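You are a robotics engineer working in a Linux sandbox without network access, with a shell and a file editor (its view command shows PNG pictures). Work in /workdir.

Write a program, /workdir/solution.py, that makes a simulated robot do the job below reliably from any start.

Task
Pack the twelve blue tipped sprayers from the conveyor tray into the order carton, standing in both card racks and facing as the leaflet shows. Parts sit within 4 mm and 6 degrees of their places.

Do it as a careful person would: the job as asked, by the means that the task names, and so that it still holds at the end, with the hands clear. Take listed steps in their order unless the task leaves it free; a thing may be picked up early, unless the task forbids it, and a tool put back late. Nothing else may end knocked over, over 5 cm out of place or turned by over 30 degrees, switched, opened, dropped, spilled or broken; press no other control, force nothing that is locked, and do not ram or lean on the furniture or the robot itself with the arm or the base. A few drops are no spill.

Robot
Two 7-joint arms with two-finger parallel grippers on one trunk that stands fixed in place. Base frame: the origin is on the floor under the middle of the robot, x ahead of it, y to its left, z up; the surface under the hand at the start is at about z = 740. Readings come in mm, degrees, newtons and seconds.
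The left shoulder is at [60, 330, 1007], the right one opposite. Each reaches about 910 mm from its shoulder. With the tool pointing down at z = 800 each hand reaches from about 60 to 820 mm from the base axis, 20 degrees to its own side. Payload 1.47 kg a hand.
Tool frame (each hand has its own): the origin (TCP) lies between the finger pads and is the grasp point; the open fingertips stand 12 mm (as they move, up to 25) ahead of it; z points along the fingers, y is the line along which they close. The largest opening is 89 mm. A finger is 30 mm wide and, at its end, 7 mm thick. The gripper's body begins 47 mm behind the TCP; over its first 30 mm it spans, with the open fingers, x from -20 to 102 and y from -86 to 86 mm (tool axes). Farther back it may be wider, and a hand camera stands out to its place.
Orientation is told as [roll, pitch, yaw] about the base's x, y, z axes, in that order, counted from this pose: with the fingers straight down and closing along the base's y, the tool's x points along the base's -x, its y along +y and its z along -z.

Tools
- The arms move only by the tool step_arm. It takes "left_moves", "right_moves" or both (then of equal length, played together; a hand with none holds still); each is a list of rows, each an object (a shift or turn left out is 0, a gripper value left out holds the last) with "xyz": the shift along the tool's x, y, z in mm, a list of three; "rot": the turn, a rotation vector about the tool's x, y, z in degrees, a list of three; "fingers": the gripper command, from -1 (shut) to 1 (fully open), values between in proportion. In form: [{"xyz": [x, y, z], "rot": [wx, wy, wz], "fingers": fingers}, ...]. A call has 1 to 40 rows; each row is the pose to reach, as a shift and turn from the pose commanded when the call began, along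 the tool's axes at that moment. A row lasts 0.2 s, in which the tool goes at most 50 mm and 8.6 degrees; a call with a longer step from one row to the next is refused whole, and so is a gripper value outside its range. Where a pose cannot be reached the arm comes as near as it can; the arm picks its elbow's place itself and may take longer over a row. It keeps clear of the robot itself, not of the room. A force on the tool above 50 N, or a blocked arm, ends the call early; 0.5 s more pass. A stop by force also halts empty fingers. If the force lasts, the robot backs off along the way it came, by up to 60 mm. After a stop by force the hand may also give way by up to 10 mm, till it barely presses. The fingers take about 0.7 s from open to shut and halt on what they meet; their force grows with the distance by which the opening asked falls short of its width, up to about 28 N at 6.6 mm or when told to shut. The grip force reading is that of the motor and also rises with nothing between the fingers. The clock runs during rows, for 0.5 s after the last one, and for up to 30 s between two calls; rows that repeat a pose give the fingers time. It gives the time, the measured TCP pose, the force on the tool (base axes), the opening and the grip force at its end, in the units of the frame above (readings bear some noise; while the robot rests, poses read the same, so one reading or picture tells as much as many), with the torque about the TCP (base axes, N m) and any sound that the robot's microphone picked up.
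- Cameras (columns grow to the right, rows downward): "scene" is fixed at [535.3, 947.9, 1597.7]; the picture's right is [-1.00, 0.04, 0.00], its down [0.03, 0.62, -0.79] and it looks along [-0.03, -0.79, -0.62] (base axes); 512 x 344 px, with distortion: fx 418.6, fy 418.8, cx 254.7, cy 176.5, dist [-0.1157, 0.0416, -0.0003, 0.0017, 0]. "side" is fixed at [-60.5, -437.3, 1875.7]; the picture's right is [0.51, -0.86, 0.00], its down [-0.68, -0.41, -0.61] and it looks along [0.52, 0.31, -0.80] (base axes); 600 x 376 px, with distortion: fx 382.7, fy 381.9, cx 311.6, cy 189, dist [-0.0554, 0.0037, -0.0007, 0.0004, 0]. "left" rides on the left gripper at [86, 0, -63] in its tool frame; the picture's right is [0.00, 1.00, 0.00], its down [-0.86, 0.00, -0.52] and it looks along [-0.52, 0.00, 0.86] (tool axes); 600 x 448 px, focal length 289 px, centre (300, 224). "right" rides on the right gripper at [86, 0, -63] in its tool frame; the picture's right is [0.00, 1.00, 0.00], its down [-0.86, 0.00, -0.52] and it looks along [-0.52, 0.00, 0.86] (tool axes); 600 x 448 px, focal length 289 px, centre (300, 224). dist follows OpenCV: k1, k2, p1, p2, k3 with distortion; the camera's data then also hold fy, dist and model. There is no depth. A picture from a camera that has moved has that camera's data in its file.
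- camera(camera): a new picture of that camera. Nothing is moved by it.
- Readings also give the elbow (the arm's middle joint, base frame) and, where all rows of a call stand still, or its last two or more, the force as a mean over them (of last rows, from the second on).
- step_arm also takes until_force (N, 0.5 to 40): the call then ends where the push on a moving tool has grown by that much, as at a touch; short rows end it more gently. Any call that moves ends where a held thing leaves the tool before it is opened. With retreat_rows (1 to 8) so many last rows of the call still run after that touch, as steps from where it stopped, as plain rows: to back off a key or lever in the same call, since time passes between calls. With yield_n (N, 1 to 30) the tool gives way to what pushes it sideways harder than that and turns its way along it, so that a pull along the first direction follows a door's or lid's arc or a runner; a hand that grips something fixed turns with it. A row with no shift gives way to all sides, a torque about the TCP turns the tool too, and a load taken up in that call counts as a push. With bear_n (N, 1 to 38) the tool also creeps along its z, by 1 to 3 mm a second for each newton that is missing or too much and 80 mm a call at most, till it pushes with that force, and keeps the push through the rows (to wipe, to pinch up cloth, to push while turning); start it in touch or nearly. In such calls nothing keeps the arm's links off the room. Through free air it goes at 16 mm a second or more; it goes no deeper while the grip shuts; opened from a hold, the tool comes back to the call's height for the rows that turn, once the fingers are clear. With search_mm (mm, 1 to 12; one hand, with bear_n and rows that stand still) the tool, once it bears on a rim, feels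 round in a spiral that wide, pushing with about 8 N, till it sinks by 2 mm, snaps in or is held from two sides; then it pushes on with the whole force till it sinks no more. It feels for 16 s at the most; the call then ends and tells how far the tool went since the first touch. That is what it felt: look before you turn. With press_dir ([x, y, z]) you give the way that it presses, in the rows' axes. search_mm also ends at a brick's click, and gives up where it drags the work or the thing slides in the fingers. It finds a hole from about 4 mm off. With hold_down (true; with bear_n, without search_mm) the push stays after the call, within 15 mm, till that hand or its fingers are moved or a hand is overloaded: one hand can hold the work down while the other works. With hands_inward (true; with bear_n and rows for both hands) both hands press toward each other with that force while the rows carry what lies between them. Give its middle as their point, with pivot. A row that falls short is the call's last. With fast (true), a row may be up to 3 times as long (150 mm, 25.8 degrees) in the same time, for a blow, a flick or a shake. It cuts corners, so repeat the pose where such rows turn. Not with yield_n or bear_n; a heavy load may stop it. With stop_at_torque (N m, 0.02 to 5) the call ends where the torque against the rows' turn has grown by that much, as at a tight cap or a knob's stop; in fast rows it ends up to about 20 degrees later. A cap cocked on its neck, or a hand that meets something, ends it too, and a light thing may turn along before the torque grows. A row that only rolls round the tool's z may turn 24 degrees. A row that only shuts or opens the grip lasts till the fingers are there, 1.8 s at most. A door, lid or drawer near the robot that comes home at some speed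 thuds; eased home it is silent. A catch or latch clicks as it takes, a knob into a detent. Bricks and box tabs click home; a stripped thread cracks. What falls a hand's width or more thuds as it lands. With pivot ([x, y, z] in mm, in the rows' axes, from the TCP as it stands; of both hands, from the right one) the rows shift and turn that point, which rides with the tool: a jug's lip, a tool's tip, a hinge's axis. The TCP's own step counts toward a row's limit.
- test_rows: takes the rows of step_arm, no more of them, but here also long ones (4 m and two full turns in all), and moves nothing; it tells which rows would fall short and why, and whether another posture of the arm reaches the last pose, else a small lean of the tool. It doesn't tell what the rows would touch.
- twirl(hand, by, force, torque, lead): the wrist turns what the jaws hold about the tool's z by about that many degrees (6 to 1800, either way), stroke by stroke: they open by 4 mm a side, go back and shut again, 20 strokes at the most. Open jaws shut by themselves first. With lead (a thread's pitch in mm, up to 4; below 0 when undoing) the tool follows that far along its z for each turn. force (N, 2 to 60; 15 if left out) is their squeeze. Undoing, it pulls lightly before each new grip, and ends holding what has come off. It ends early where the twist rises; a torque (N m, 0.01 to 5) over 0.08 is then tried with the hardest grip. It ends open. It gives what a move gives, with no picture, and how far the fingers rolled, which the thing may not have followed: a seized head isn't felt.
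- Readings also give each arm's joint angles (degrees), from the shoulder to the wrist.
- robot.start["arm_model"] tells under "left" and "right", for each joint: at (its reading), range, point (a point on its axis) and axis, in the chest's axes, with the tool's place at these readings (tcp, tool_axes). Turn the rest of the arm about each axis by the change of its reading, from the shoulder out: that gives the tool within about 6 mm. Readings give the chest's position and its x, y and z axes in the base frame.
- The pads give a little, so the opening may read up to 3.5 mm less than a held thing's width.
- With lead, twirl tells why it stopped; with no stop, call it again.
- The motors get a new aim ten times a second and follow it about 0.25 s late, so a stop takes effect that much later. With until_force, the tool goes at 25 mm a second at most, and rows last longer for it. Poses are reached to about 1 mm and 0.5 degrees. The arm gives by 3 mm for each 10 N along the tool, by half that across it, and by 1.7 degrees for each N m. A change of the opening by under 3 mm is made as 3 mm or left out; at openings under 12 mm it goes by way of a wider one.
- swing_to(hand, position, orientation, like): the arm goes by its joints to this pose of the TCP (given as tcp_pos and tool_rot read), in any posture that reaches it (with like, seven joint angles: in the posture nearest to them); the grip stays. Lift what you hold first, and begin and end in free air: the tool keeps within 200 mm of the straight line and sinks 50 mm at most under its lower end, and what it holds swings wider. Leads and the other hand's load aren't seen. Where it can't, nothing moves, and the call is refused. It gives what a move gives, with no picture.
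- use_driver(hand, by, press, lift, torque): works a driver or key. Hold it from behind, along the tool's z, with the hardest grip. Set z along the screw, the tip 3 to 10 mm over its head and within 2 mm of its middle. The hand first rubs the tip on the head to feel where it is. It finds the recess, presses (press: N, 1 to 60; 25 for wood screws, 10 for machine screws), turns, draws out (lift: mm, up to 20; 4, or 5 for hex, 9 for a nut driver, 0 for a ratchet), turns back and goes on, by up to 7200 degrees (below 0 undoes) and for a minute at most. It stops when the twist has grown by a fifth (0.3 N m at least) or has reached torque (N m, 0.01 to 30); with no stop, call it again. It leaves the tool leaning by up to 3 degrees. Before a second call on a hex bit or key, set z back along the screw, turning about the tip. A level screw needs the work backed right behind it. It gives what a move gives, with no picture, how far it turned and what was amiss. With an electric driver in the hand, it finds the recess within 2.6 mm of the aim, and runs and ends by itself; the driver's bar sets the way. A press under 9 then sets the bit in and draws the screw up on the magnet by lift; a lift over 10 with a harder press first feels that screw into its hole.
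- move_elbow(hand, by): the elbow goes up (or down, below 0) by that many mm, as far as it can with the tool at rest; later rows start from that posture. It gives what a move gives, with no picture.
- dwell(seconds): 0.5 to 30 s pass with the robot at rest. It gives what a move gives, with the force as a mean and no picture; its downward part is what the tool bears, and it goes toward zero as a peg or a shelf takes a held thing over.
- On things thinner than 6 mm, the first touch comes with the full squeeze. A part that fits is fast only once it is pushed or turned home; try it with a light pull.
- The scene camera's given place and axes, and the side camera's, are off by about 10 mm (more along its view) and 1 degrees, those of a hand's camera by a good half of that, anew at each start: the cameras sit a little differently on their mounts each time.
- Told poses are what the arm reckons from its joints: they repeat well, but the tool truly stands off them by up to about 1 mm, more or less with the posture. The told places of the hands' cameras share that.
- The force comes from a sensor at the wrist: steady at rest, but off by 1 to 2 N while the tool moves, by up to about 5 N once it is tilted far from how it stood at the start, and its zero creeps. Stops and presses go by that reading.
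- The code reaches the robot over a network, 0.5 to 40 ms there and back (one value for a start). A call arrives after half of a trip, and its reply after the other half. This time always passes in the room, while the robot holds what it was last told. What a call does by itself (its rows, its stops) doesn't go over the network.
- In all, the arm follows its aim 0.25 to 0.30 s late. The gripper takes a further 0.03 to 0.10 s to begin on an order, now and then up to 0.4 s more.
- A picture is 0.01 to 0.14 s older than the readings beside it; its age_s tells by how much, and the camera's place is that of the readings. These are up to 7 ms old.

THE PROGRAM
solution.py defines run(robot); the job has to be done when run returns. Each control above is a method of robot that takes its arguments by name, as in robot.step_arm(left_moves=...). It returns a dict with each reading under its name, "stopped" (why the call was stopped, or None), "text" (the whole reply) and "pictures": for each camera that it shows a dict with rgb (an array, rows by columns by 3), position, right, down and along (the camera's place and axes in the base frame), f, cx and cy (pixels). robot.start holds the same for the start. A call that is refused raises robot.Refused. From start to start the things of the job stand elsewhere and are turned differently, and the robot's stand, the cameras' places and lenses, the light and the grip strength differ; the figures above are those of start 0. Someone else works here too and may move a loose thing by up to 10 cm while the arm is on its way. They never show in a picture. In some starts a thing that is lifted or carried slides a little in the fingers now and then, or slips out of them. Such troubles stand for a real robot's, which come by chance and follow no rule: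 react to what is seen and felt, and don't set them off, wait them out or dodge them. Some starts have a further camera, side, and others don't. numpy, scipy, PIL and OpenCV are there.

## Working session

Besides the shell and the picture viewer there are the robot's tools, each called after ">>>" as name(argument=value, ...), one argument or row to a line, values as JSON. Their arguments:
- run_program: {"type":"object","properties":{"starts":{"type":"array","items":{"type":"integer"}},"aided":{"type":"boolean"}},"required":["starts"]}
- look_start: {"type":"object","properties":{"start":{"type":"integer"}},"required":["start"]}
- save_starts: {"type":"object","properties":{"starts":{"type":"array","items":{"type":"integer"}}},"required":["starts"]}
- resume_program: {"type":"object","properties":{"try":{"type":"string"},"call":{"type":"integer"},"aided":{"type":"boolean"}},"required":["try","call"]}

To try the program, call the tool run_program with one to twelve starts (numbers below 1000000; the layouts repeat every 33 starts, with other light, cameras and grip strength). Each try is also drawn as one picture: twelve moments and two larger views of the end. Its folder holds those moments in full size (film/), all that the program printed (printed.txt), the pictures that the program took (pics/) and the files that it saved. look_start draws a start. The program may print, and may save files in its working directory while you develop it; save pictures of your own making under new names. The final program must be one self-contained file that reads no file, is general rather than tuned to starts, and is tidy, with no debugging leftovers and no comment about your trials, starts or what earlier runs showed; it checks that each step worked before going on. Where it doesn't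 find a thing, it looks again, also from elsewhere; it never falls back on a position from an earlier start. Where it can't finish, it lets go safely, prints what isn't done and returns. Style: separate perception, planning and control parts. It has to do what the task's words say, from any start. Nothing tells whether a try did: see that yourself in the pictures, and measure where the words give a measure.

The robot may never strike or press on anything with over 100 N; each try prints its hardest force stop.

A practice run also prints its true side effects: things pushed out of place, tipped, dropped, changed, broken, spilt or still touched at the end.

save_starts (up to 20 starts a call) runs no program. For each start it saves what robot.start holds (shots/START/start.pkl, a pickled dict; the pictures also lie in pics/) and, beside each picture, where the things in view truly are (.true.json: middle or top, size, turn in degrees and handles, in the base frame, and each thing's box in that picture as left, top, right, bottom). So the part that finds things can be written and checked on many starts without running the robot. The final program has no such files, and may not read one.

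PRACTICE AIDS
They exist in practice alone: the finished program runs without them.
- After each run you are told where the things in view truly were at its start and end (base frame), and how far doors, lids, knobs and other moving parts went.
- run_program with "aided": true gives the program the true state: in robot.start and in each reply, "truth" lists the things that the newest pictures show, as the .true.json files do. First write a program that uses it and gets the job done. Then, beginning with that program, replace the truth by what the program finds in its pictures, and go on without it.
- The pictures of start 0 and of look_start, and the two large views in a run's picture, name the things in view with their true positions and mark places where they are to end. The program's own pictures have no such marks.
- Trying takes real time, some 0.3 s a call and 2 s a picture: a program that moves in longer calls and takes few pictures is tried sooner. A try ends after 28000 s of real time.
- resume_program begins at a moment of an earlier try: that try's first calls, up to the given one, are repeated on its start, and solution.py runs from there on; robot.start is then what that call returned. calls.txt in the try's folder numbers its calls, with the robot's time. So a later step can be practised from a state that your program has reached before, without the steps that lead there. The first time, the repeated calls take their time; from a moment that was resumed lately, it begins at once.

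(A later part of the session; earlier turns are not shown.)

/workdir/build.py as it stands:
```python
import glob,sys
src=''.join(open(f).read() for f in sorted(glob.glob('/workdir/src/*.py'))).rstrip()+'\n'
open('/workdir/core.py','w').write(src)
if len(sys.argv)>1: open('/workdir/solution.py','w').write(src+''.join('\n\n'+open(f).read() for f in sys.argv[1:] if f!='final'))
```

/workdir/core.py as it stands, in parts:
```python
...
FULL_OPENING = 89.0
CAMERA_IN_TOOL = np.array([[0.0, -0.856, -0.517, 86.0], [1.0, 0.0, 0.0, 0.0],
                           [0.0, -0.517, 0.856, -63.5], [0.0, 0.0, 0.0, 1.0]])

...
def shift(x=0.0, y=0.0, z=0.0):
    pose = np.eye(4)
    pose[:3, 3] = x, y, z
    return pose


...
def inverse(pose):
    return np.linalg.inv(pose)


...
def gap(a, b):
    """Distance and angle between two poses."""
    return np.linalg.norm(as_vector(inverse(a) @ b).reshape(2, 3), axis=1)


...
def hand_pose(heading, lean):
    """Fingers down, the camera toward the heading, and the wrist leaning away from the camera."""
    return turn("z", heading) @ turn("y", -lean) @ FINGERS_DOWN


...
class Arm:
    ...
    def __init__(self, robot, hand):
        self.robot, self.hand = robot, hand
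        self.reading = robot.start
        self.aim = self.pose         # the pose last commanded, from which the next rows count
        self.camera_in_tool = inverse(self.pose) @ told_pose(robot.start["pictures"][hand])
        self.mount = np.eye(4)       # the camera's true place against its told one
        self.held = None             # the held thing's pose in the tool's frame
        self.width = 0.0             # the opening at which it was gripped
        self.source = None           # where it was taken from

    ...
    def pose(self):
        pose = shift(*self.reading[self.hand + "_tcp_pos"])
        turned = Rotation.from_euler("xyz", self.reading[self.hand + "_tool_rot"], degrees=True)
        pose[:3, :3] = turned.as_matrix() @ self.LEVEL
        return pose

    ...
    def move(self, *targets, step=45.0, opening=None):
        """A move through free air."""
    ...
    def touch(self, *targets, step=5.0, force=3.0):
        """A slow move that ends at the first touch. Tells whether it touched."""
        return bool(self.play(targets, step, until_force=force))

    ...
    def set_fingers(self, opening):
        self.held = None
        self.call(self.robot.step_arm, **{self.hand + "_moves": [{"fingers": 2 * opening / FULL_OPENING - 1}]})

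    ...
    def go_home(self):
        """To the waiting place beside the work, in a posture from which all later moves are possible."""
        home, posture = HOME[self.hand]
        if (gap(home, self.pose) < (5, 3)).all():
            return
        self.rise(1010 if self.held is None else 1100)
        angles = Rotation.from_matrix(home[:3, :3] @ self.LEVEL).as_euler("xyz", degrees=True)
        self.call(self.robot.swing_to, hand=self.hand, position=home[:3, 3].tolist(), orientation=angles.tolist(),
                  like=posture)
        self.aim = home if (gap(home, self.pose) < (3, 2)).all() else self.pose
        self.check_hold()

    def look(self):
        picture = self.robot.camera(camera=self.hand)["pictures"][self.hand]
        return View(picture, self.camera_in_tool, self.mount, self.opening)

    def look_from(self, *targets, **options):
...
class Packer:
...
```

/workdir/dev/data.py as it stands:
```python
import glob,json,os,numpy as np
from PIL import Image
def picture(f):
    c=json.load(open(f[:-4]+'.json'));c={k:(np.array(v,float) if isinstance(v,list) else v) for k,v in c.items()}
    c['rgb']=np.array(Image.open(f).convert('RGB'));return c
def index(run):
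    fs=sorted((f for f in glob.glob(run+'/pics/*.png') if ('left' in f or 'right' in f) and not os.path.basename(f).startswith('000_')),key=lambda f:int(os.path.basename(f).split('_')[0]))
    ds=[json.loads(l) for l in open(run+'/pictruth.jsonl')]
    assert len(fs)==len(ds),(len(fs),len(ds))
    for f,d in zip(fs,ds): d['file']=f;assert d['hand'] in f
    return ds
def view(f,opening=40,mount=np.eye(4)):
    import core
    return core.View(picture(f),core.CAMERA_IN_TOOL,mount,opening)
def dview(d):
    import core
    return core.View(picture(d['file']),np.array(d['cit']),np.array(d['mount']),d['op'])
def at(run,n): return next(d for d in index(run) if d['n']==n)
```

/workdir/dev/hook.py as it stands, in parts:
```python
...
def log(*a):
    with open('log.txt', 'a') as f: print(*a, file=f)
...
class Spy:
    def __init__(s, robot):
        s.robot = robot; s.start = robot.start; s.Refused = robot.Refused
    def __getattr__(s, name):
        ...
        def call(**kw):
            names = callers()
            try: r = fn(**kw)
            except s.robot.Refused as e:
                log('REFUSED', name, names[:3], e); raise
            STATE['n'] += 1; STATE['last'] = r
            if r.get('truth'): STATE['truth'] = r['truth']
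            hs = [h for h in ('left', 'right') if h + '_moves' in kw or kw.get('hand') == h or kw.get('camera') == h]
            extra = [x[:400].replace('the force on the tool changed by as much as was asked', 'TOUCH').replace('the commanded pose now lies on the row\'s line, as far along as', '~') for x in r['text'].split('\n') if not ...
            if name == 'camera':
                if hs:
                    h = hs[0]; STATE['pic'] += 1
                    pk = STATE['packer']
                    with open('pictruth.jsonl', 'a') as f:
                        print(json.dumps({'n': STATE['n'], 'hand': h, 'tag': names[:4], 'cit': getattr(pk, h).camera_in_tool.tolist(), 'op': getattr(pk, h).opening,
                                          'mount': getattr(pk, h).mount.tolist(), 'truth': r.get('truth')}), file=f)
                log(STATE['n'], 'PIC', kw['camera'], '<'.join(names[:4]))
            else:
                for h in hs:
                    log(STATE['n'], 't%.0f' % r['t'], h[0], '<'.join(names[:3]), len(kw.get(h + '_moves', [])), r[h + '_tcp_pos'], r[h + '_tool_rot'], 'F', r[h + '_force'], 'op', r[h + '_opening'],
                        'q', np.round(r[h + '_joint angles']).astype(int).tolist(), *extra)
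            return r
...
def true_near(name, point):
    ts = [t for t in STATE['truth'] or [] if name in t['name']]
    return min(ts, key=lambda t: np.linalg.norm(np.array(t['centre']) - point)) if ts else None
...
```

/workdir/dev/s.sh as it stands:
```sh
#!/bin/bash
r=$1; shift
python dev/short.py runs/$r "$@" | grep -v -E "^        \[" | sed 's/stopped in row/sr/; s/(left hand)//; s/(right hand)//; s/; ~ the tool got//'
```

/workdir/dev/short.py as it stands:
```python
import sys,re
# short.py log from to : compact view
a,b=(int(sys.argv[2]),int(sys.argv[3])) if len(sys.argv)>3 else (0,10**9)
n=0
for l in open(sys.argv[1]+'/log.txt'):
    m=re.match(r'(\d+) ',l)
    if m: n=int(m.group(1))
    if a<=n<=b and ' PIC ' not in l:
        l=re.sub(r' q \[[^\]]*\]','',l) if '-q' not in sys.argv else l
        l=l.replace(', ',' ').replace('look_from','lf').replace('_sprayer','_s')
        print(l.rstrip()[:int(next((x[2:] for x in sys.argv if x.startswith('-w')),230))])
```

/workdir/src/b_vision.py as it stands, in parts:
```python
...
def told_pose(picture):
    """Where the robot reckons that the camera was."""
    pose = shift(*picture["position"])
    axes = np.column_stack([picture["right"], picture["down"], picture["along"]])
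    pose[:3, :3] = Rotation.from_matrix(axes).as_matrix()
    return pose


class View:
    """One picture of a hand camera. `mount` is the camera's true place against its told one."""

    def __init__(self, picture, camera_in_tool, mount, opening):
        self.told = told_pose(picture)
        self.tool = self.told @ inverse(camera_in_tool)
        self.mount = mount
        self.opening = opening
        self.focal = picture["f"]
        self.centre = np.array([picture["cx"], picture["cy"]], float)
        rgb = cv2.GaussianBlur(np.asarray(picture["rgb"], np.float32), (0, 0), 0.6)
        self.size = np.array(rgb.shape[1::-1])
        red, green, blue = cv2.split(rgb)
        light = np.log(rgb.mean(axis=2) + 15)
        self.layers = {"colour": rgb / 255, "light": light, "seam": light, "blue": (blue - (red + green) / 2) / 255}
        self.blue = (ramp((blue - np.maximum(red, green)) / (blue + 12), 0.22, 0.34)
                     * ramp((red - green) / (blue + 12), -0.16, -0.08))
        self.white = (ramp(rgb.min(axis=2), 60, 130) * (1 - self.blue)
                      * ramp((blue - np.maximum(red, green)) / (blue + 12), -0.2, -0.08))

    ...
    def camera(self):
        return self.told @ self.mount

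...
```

View /tmp/m.png

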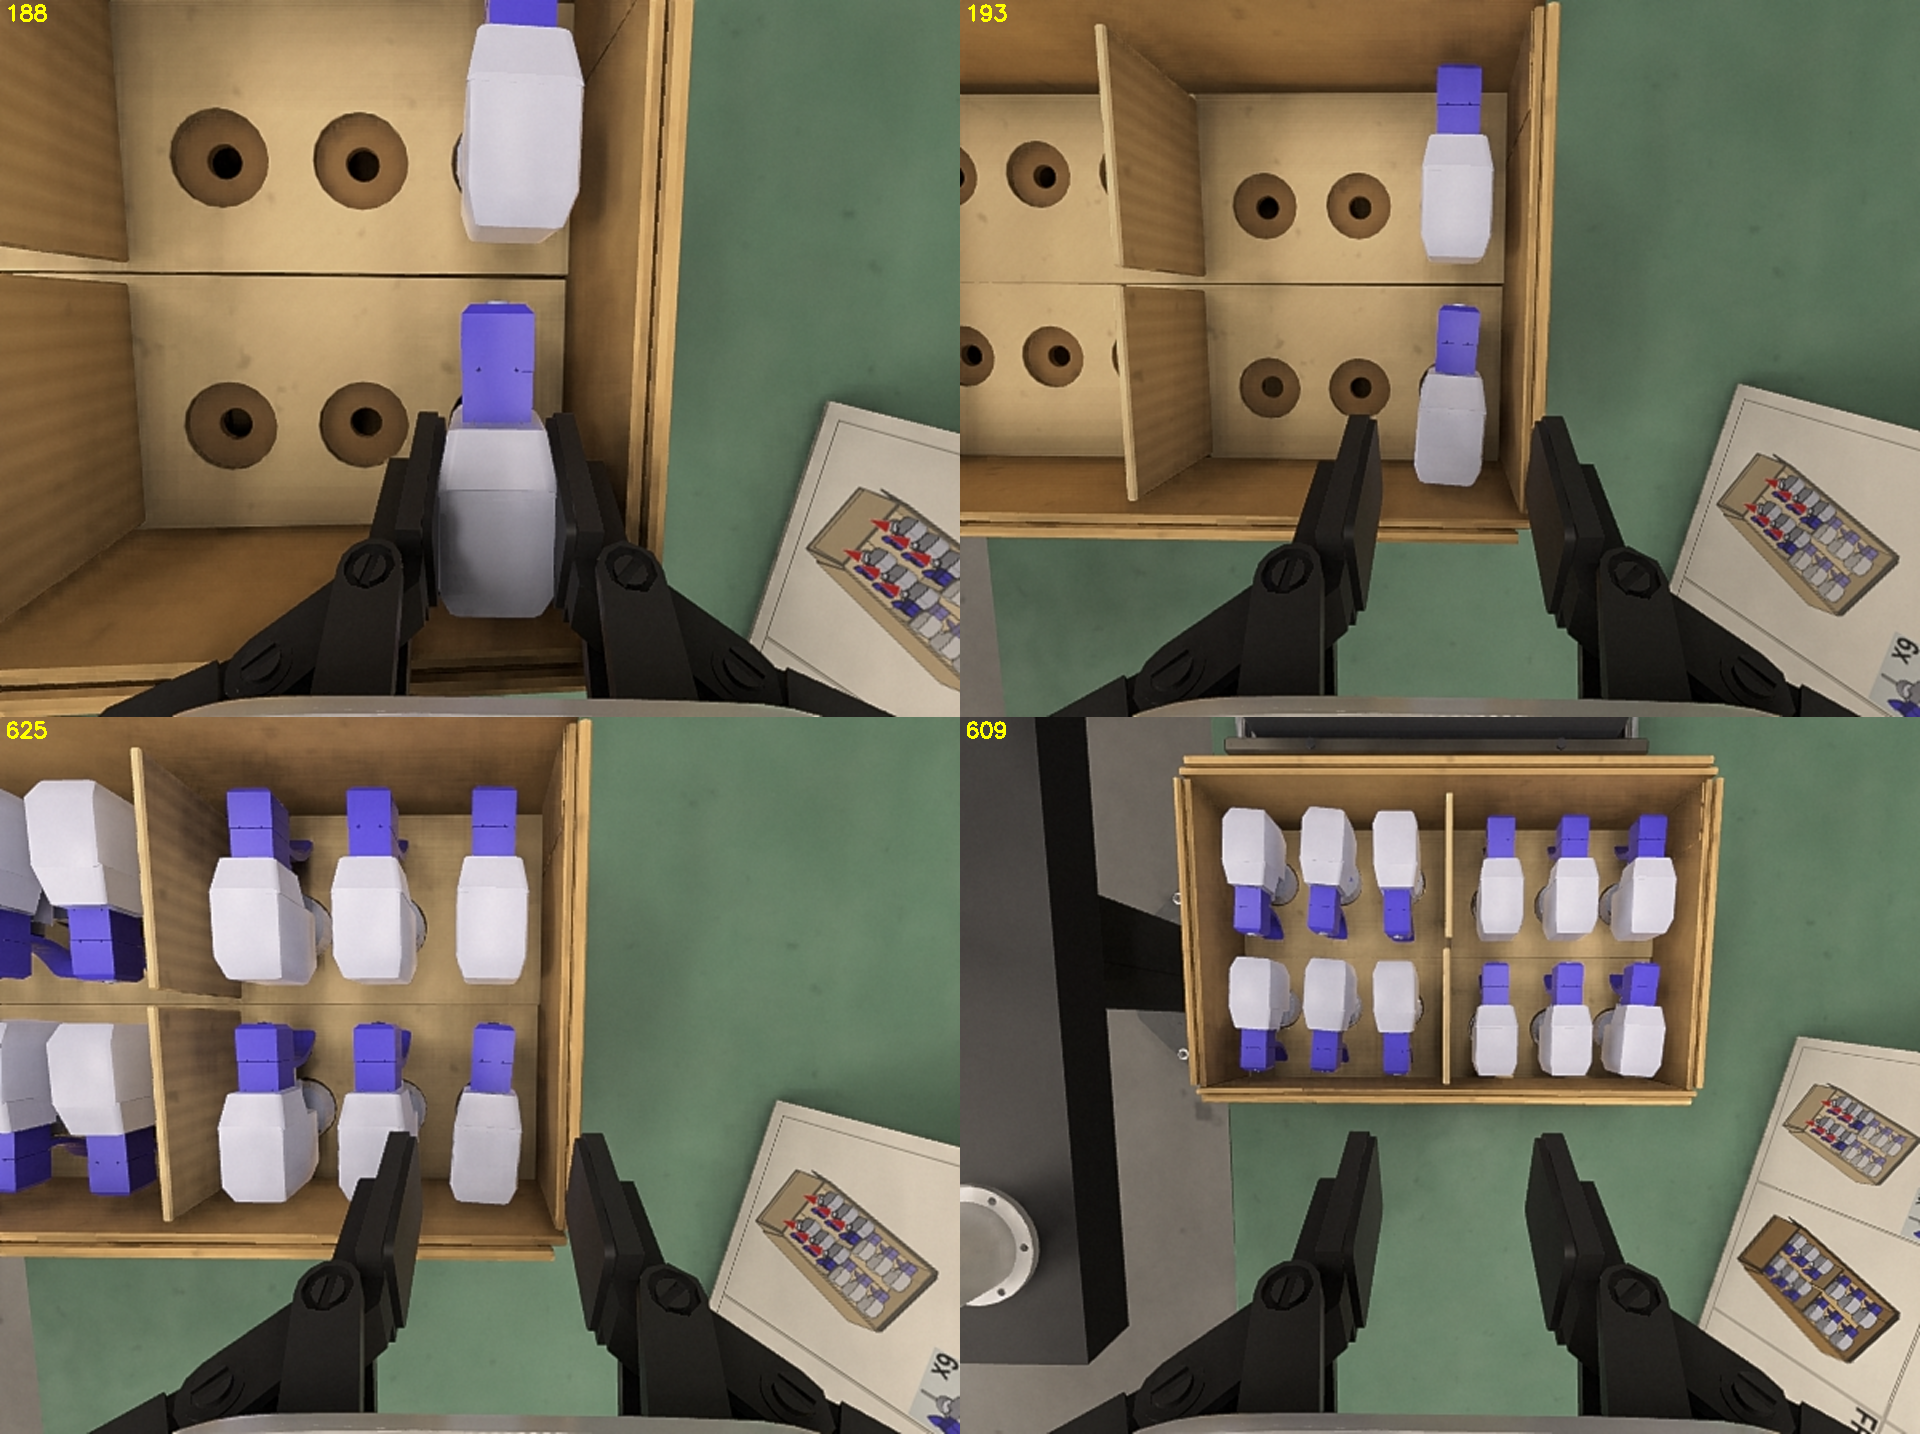

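```bash
cd /workdir && python - <<'E'
import sys; sys.path[:0]=['.','dev']
from core import *; from data import *
import glob
C=[np.array(d['cit']) for r in glob.glob('runs/01[578]_*') for d in {d['hand']:d for d in index(r)}.values()]
np.set_printoptions(precision=4,suppress=True); print(np.mean(C,0),np.std(C,0))
E
cat > dev/sub.py <<'E'
def sub(p,a,b):
    s=open(p).read(); assert s.count(a)==1,(p,a,s.count(a)); open(p,'w').write(s.replace(a,b))
def cut(p,a,b,new):
    s=open(p).read(); assert s.count(a)==1,(p,a,s.count(a)); i=s.index(a); j=s.index(b,i+1) if b else len(s); open(p,'w').write(s[:i]+new+s[j:])
H='src/a_head.py';V='src/b_vision.py';S='src/c_sprayer.py';P='src/d_plan.py';A='src/e_arm.py';J='src/f_job.py'
E
```

```text
[[ -0.0003  -0.856   -0.5169  86.1774]
 [  1.      -0.      -0.0005  -0.239 ]
 [  0.0004  -0.5169   0.856  -63.6663]
 [  0.       0.       0.       1.    ]] [[0.0011 0.0004 0.0006 0.417 ]
 [0.     0.0011 0.0007 0.4613]
 [0.0008 0.0006 0.0004 0.2531]
 [0.     0.     0.     0.    ]]
```

```bash
cd /workdir && python - <<'E'
import sys; sys.path[:0]=['dev']
from sub import *
sub(H,'''CAMERA_IN_TOOL = np.array([[0.0, -0.856, -0.517, 86.0], [1.0, 0.0, 0.0, 0.0],
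                           [0.0, -0.517, 0.856, -63.5], [0.0, 0.0, 0.0, 1.0]])''','''CAMERA_IN_TOOL = np.array([[0.0, -0.85603, -0.51692, 86.2], [1.0, 0.0, 0.0, 0.0],
                           [0.0, -0.51692, 0.85603, -63.1], [0.0, 0.0, 0.0, 1.0]])''')
sub(V,'def __init__(self, picture, camera_in_tool, mount, opening):','def __init__(self, picture, mount, opening):')
sub(V,'inverse(camera_in_tool)','inverse(CAMERA_IN_TOOL)')
sub(A,'''        self.aim = self.pose         # the pose last commanded, from which the next rows count
        self.camera_in_tool = inverse(self.pose) @ told_pose(robot.start["pictures"][hand])
''','''        self.bias = np.zeros(3)      # the tool's place as the camera's data give it, against its reading
        self.looks = 0
        self.aim = self.pose         # the pose last commanded, from which the next rows count
''')
sub(A,'''        pose = shift(*self.reading[self.hand + "_tcp_pos"])
''','''        pose = shift(*self.reading[self.hand + "_tcp_pos"] + self.bias)
''')
sub(A,'''        self.aim = home if (gap(home, self.pose) < (3, 2)).all() else self.pose
''','''        self.aim = self.pose
''')
sub(A,'''        picture = self.robot.camera(camera=self.hand)["pictures"][self.hand]
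        return View(picture, self.camera_in_tool, self.mount, self.opening)
''','''        view = View(self.robot.camera(camera=self.hand)["pictures"][self.hand], self.mount, self.opening)
        self.looks += 1
        change = (view.tool - self.pose)[:3, 3] / self.looks
        self.bias, self.aim = self.bias + change, shift(*change) @ self.aim
        return view
''')
sub('dev/hook.py',"'cit': getattr(pk, h).camera_in_tool.tolist(), ","")
sub('dev/data.py',"core.View(picture(f),core.CAMERA_IN_TOOL,mount,opening)","core.View(picture(f),mount,opening)")
sub('dev/data.py',"np.array(d['cit']),","")
E
cat > dev/x_finger.py <<'E'

def _run(robot):
    pk = Packer(robot); arm = pk.right
    arm.set_fingers(30)
    wall = 535 + 160.3
    for d in (2, 4, 6, 8, 10, 12, 14, 17, 20, 24):
        x = wall - d - 15
        arm.move(shift(x, -100, 915) @ hand_pose(90, 0))
        hit = arm.touch(shift(x, -100, 842) @ hand_pose(90, 0), step=2, force=1.5)
        log('XA d', d, 'hit', hit, 'x', wall - 15 - arm.pose[0, 3], 'z', arm.pose[2, 3], arm.reading['right_force'], arm.opening)
        arm.move(shift(0, 0, 915 - arm.aim[2, 3]) @ arm.aim)
    for op in (4, 14, 32, 44):
        arm.move(shift(535 + 58, -75, 880) @ hand_pose(90, 0), opening=op)
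        hit = arm.touch(shift(535 + 58, -75, 825) @ hand_pose(90, 0), step=2, force=1.5)
        log('XB op', arm.opening, 'hit', hit, 'z', arm.pose[2, 3] - 820, arm.reading['right_force'])
        arm.move(shift(0, 0, 915 - arm.aim[2, 3]) @ arm.aim)
    arm.go_home()
    arm = pk.left
    arm.set_fingers(60)
    arm.move(shift(600, 200, 1000) @ hand_pose(-90, 0)); arm.look()
    for d in (18, 17, 16, 15, 14, 13):
        x = 636 - d + 30
        arm.move(shift(x, 180, 950) @ hand_pose(-90, 0))
        hit = arm.touch(shift(x, 180, 905) @ hand_pose(-90, 0), step=2, force=1.5)
        arm.look()
        log('XC d', d, 'hit', hit, 'x', 636 + arm.opening / 2 - arm.pose[0, 3], 'z', arm.pose[2, 3] - 850, arm.reading['left_force'], true_near('sprayer', [636, 165, 850]))
        arm.move(shift(0, 0, 950 - arm.aim[2, 3]) @ arm.aim)
E
python build.py dev/hook.py dev/x_finger.py; grep -n -E "^7[2-6] " runs/018_start17/calls.txt | cut -c1-150; dev/s.sh 018_start17 72 77 -w150
```

```text
72:72 111.2 s step_arm
73:73 113.0 s step_arm
74:74 113.0 s camera
75:75 114.7 s swing_to
76:76 117.9 s step_arm
72 t111 r move<rise<release_rack 5 [536.0 -100.9 1040.0] [0.2 0.5 -89.9] F [0.0 0.2 0.0] op 24.0
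73 t113 r move<lf<views_into_carton 6 [535.5 -156.4 1081.5] [0.5 24.9 -89.9] F [-0.3 0.9 -0.1] op 24.0
    > fit_carton 0.1s [536.6 -50.9 746.0 | 0.0 0.0 0.0][('right flap' [535.0 -153.0 890.0])]
    > find_racks 0.2s [536.9 -100.3 820.0 | -0.0 0.0 0.1] err [ 0.9 -1.3 -0. ] yaw 0.1 tilt 0.0/0; [537.1 -3.4 820.0 | -0.0 -0.0 -0.1] err [ 1.1 -1.4 
75 t115 r go_home<pack_rack<<lambda> 0 [438.8 -471.3 1099.8] [0.3 24.9 -90.1] F [-0.5 0.3 -0.2] op 24.0
76 t118 l move<lf<calibrate 13 [515.4 -0.3 1067.3] [-0.1 25.1 89.8] F [-1.2 1.5 -0.9] op 88.8
```

```bash
cd /workdir && ls && wc -l src/*.py && cat dev/x_finger.py
```

```text
build.py
core.py
dev
mont.py
pics
runs
shots
solution.py
src
src_015
start0
tools_sum.py
  144 src/a_head.py
  381 src/b_vision.py
  154 src/c_sprayer.py
  236 src/d_plan.py
  143 src/e_arm.py
  483 src/f_job.py
 1541 total

def _run(robot):
    pk = Packer(robot); arm = pk.right
    arm.set_fingers(30)
    wall = 535 + 160.3
    for d in (2, 4, 6, 8, 10, 12, 14, 17, 20, 24):
        x = wall - d - 15
        arm.move(shift(x, -100, 915) @ hand_pose(90, 0))
        hit = arm.touch(shift(x, -100, 842) @ hand_pose(90, 0), step=2, force=1.5)
        log('XA d', d, 'hit', hit, 'x', wall - 15 - arm.pose[0, 3], 'z', arm.pose[2, 3], arm.reading['right_force'], arm.opening)
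        arm.move(shift(0, 0, 915 - arm.aim[2, 3]) @ arm.aim)
    for op in (4, 14, 32, 44):
        arm.move(shift(535 + 58, -75, 880) @ hand_pose(90, 0), opening=op)
        hit = arm.touch(shift(535 + 58, -75, 825) @ hand_pose(90, 0), step=2, force=1.5)
        log('XB op', arm.opening, 'hit', hit, 'z', arm.pose[2, 3] - 820, arm.reading['right_force'])
        arm.move(shift(0, 0, 915 - arm.aim[2, 3]) @ arm.aim)
    arm.go_home()
    arm = pk.left
    arm.set_fingers(60)
    arm.move(shift(600, 200, 1000) @ hand_pose(-90, 0)); arm.look()
    for d in (18, 17, 16, 15, 14, 13):
        x = 636 - d + 30
        arm.move(shift(x, 180, 950) @ hand_pose(-90, 0))
        hit = arm.touch(shift(x, 180, 905) @ hand_pose(-90, 0), step=2, force=1.5)
        arm.look()
        log('XC d', d, 'hit', hit, 'x', 636 + arm.opening / 2 - arm.pose[0, 3], 'z', arm.pose[2, 3] - 850, arm.reading['left_force'], true_near('sprayer', [636, 165, 850]))
        arm.move(shift(0, 0, 950 - arm.aim[2, 3]) @ arm.aim)
```

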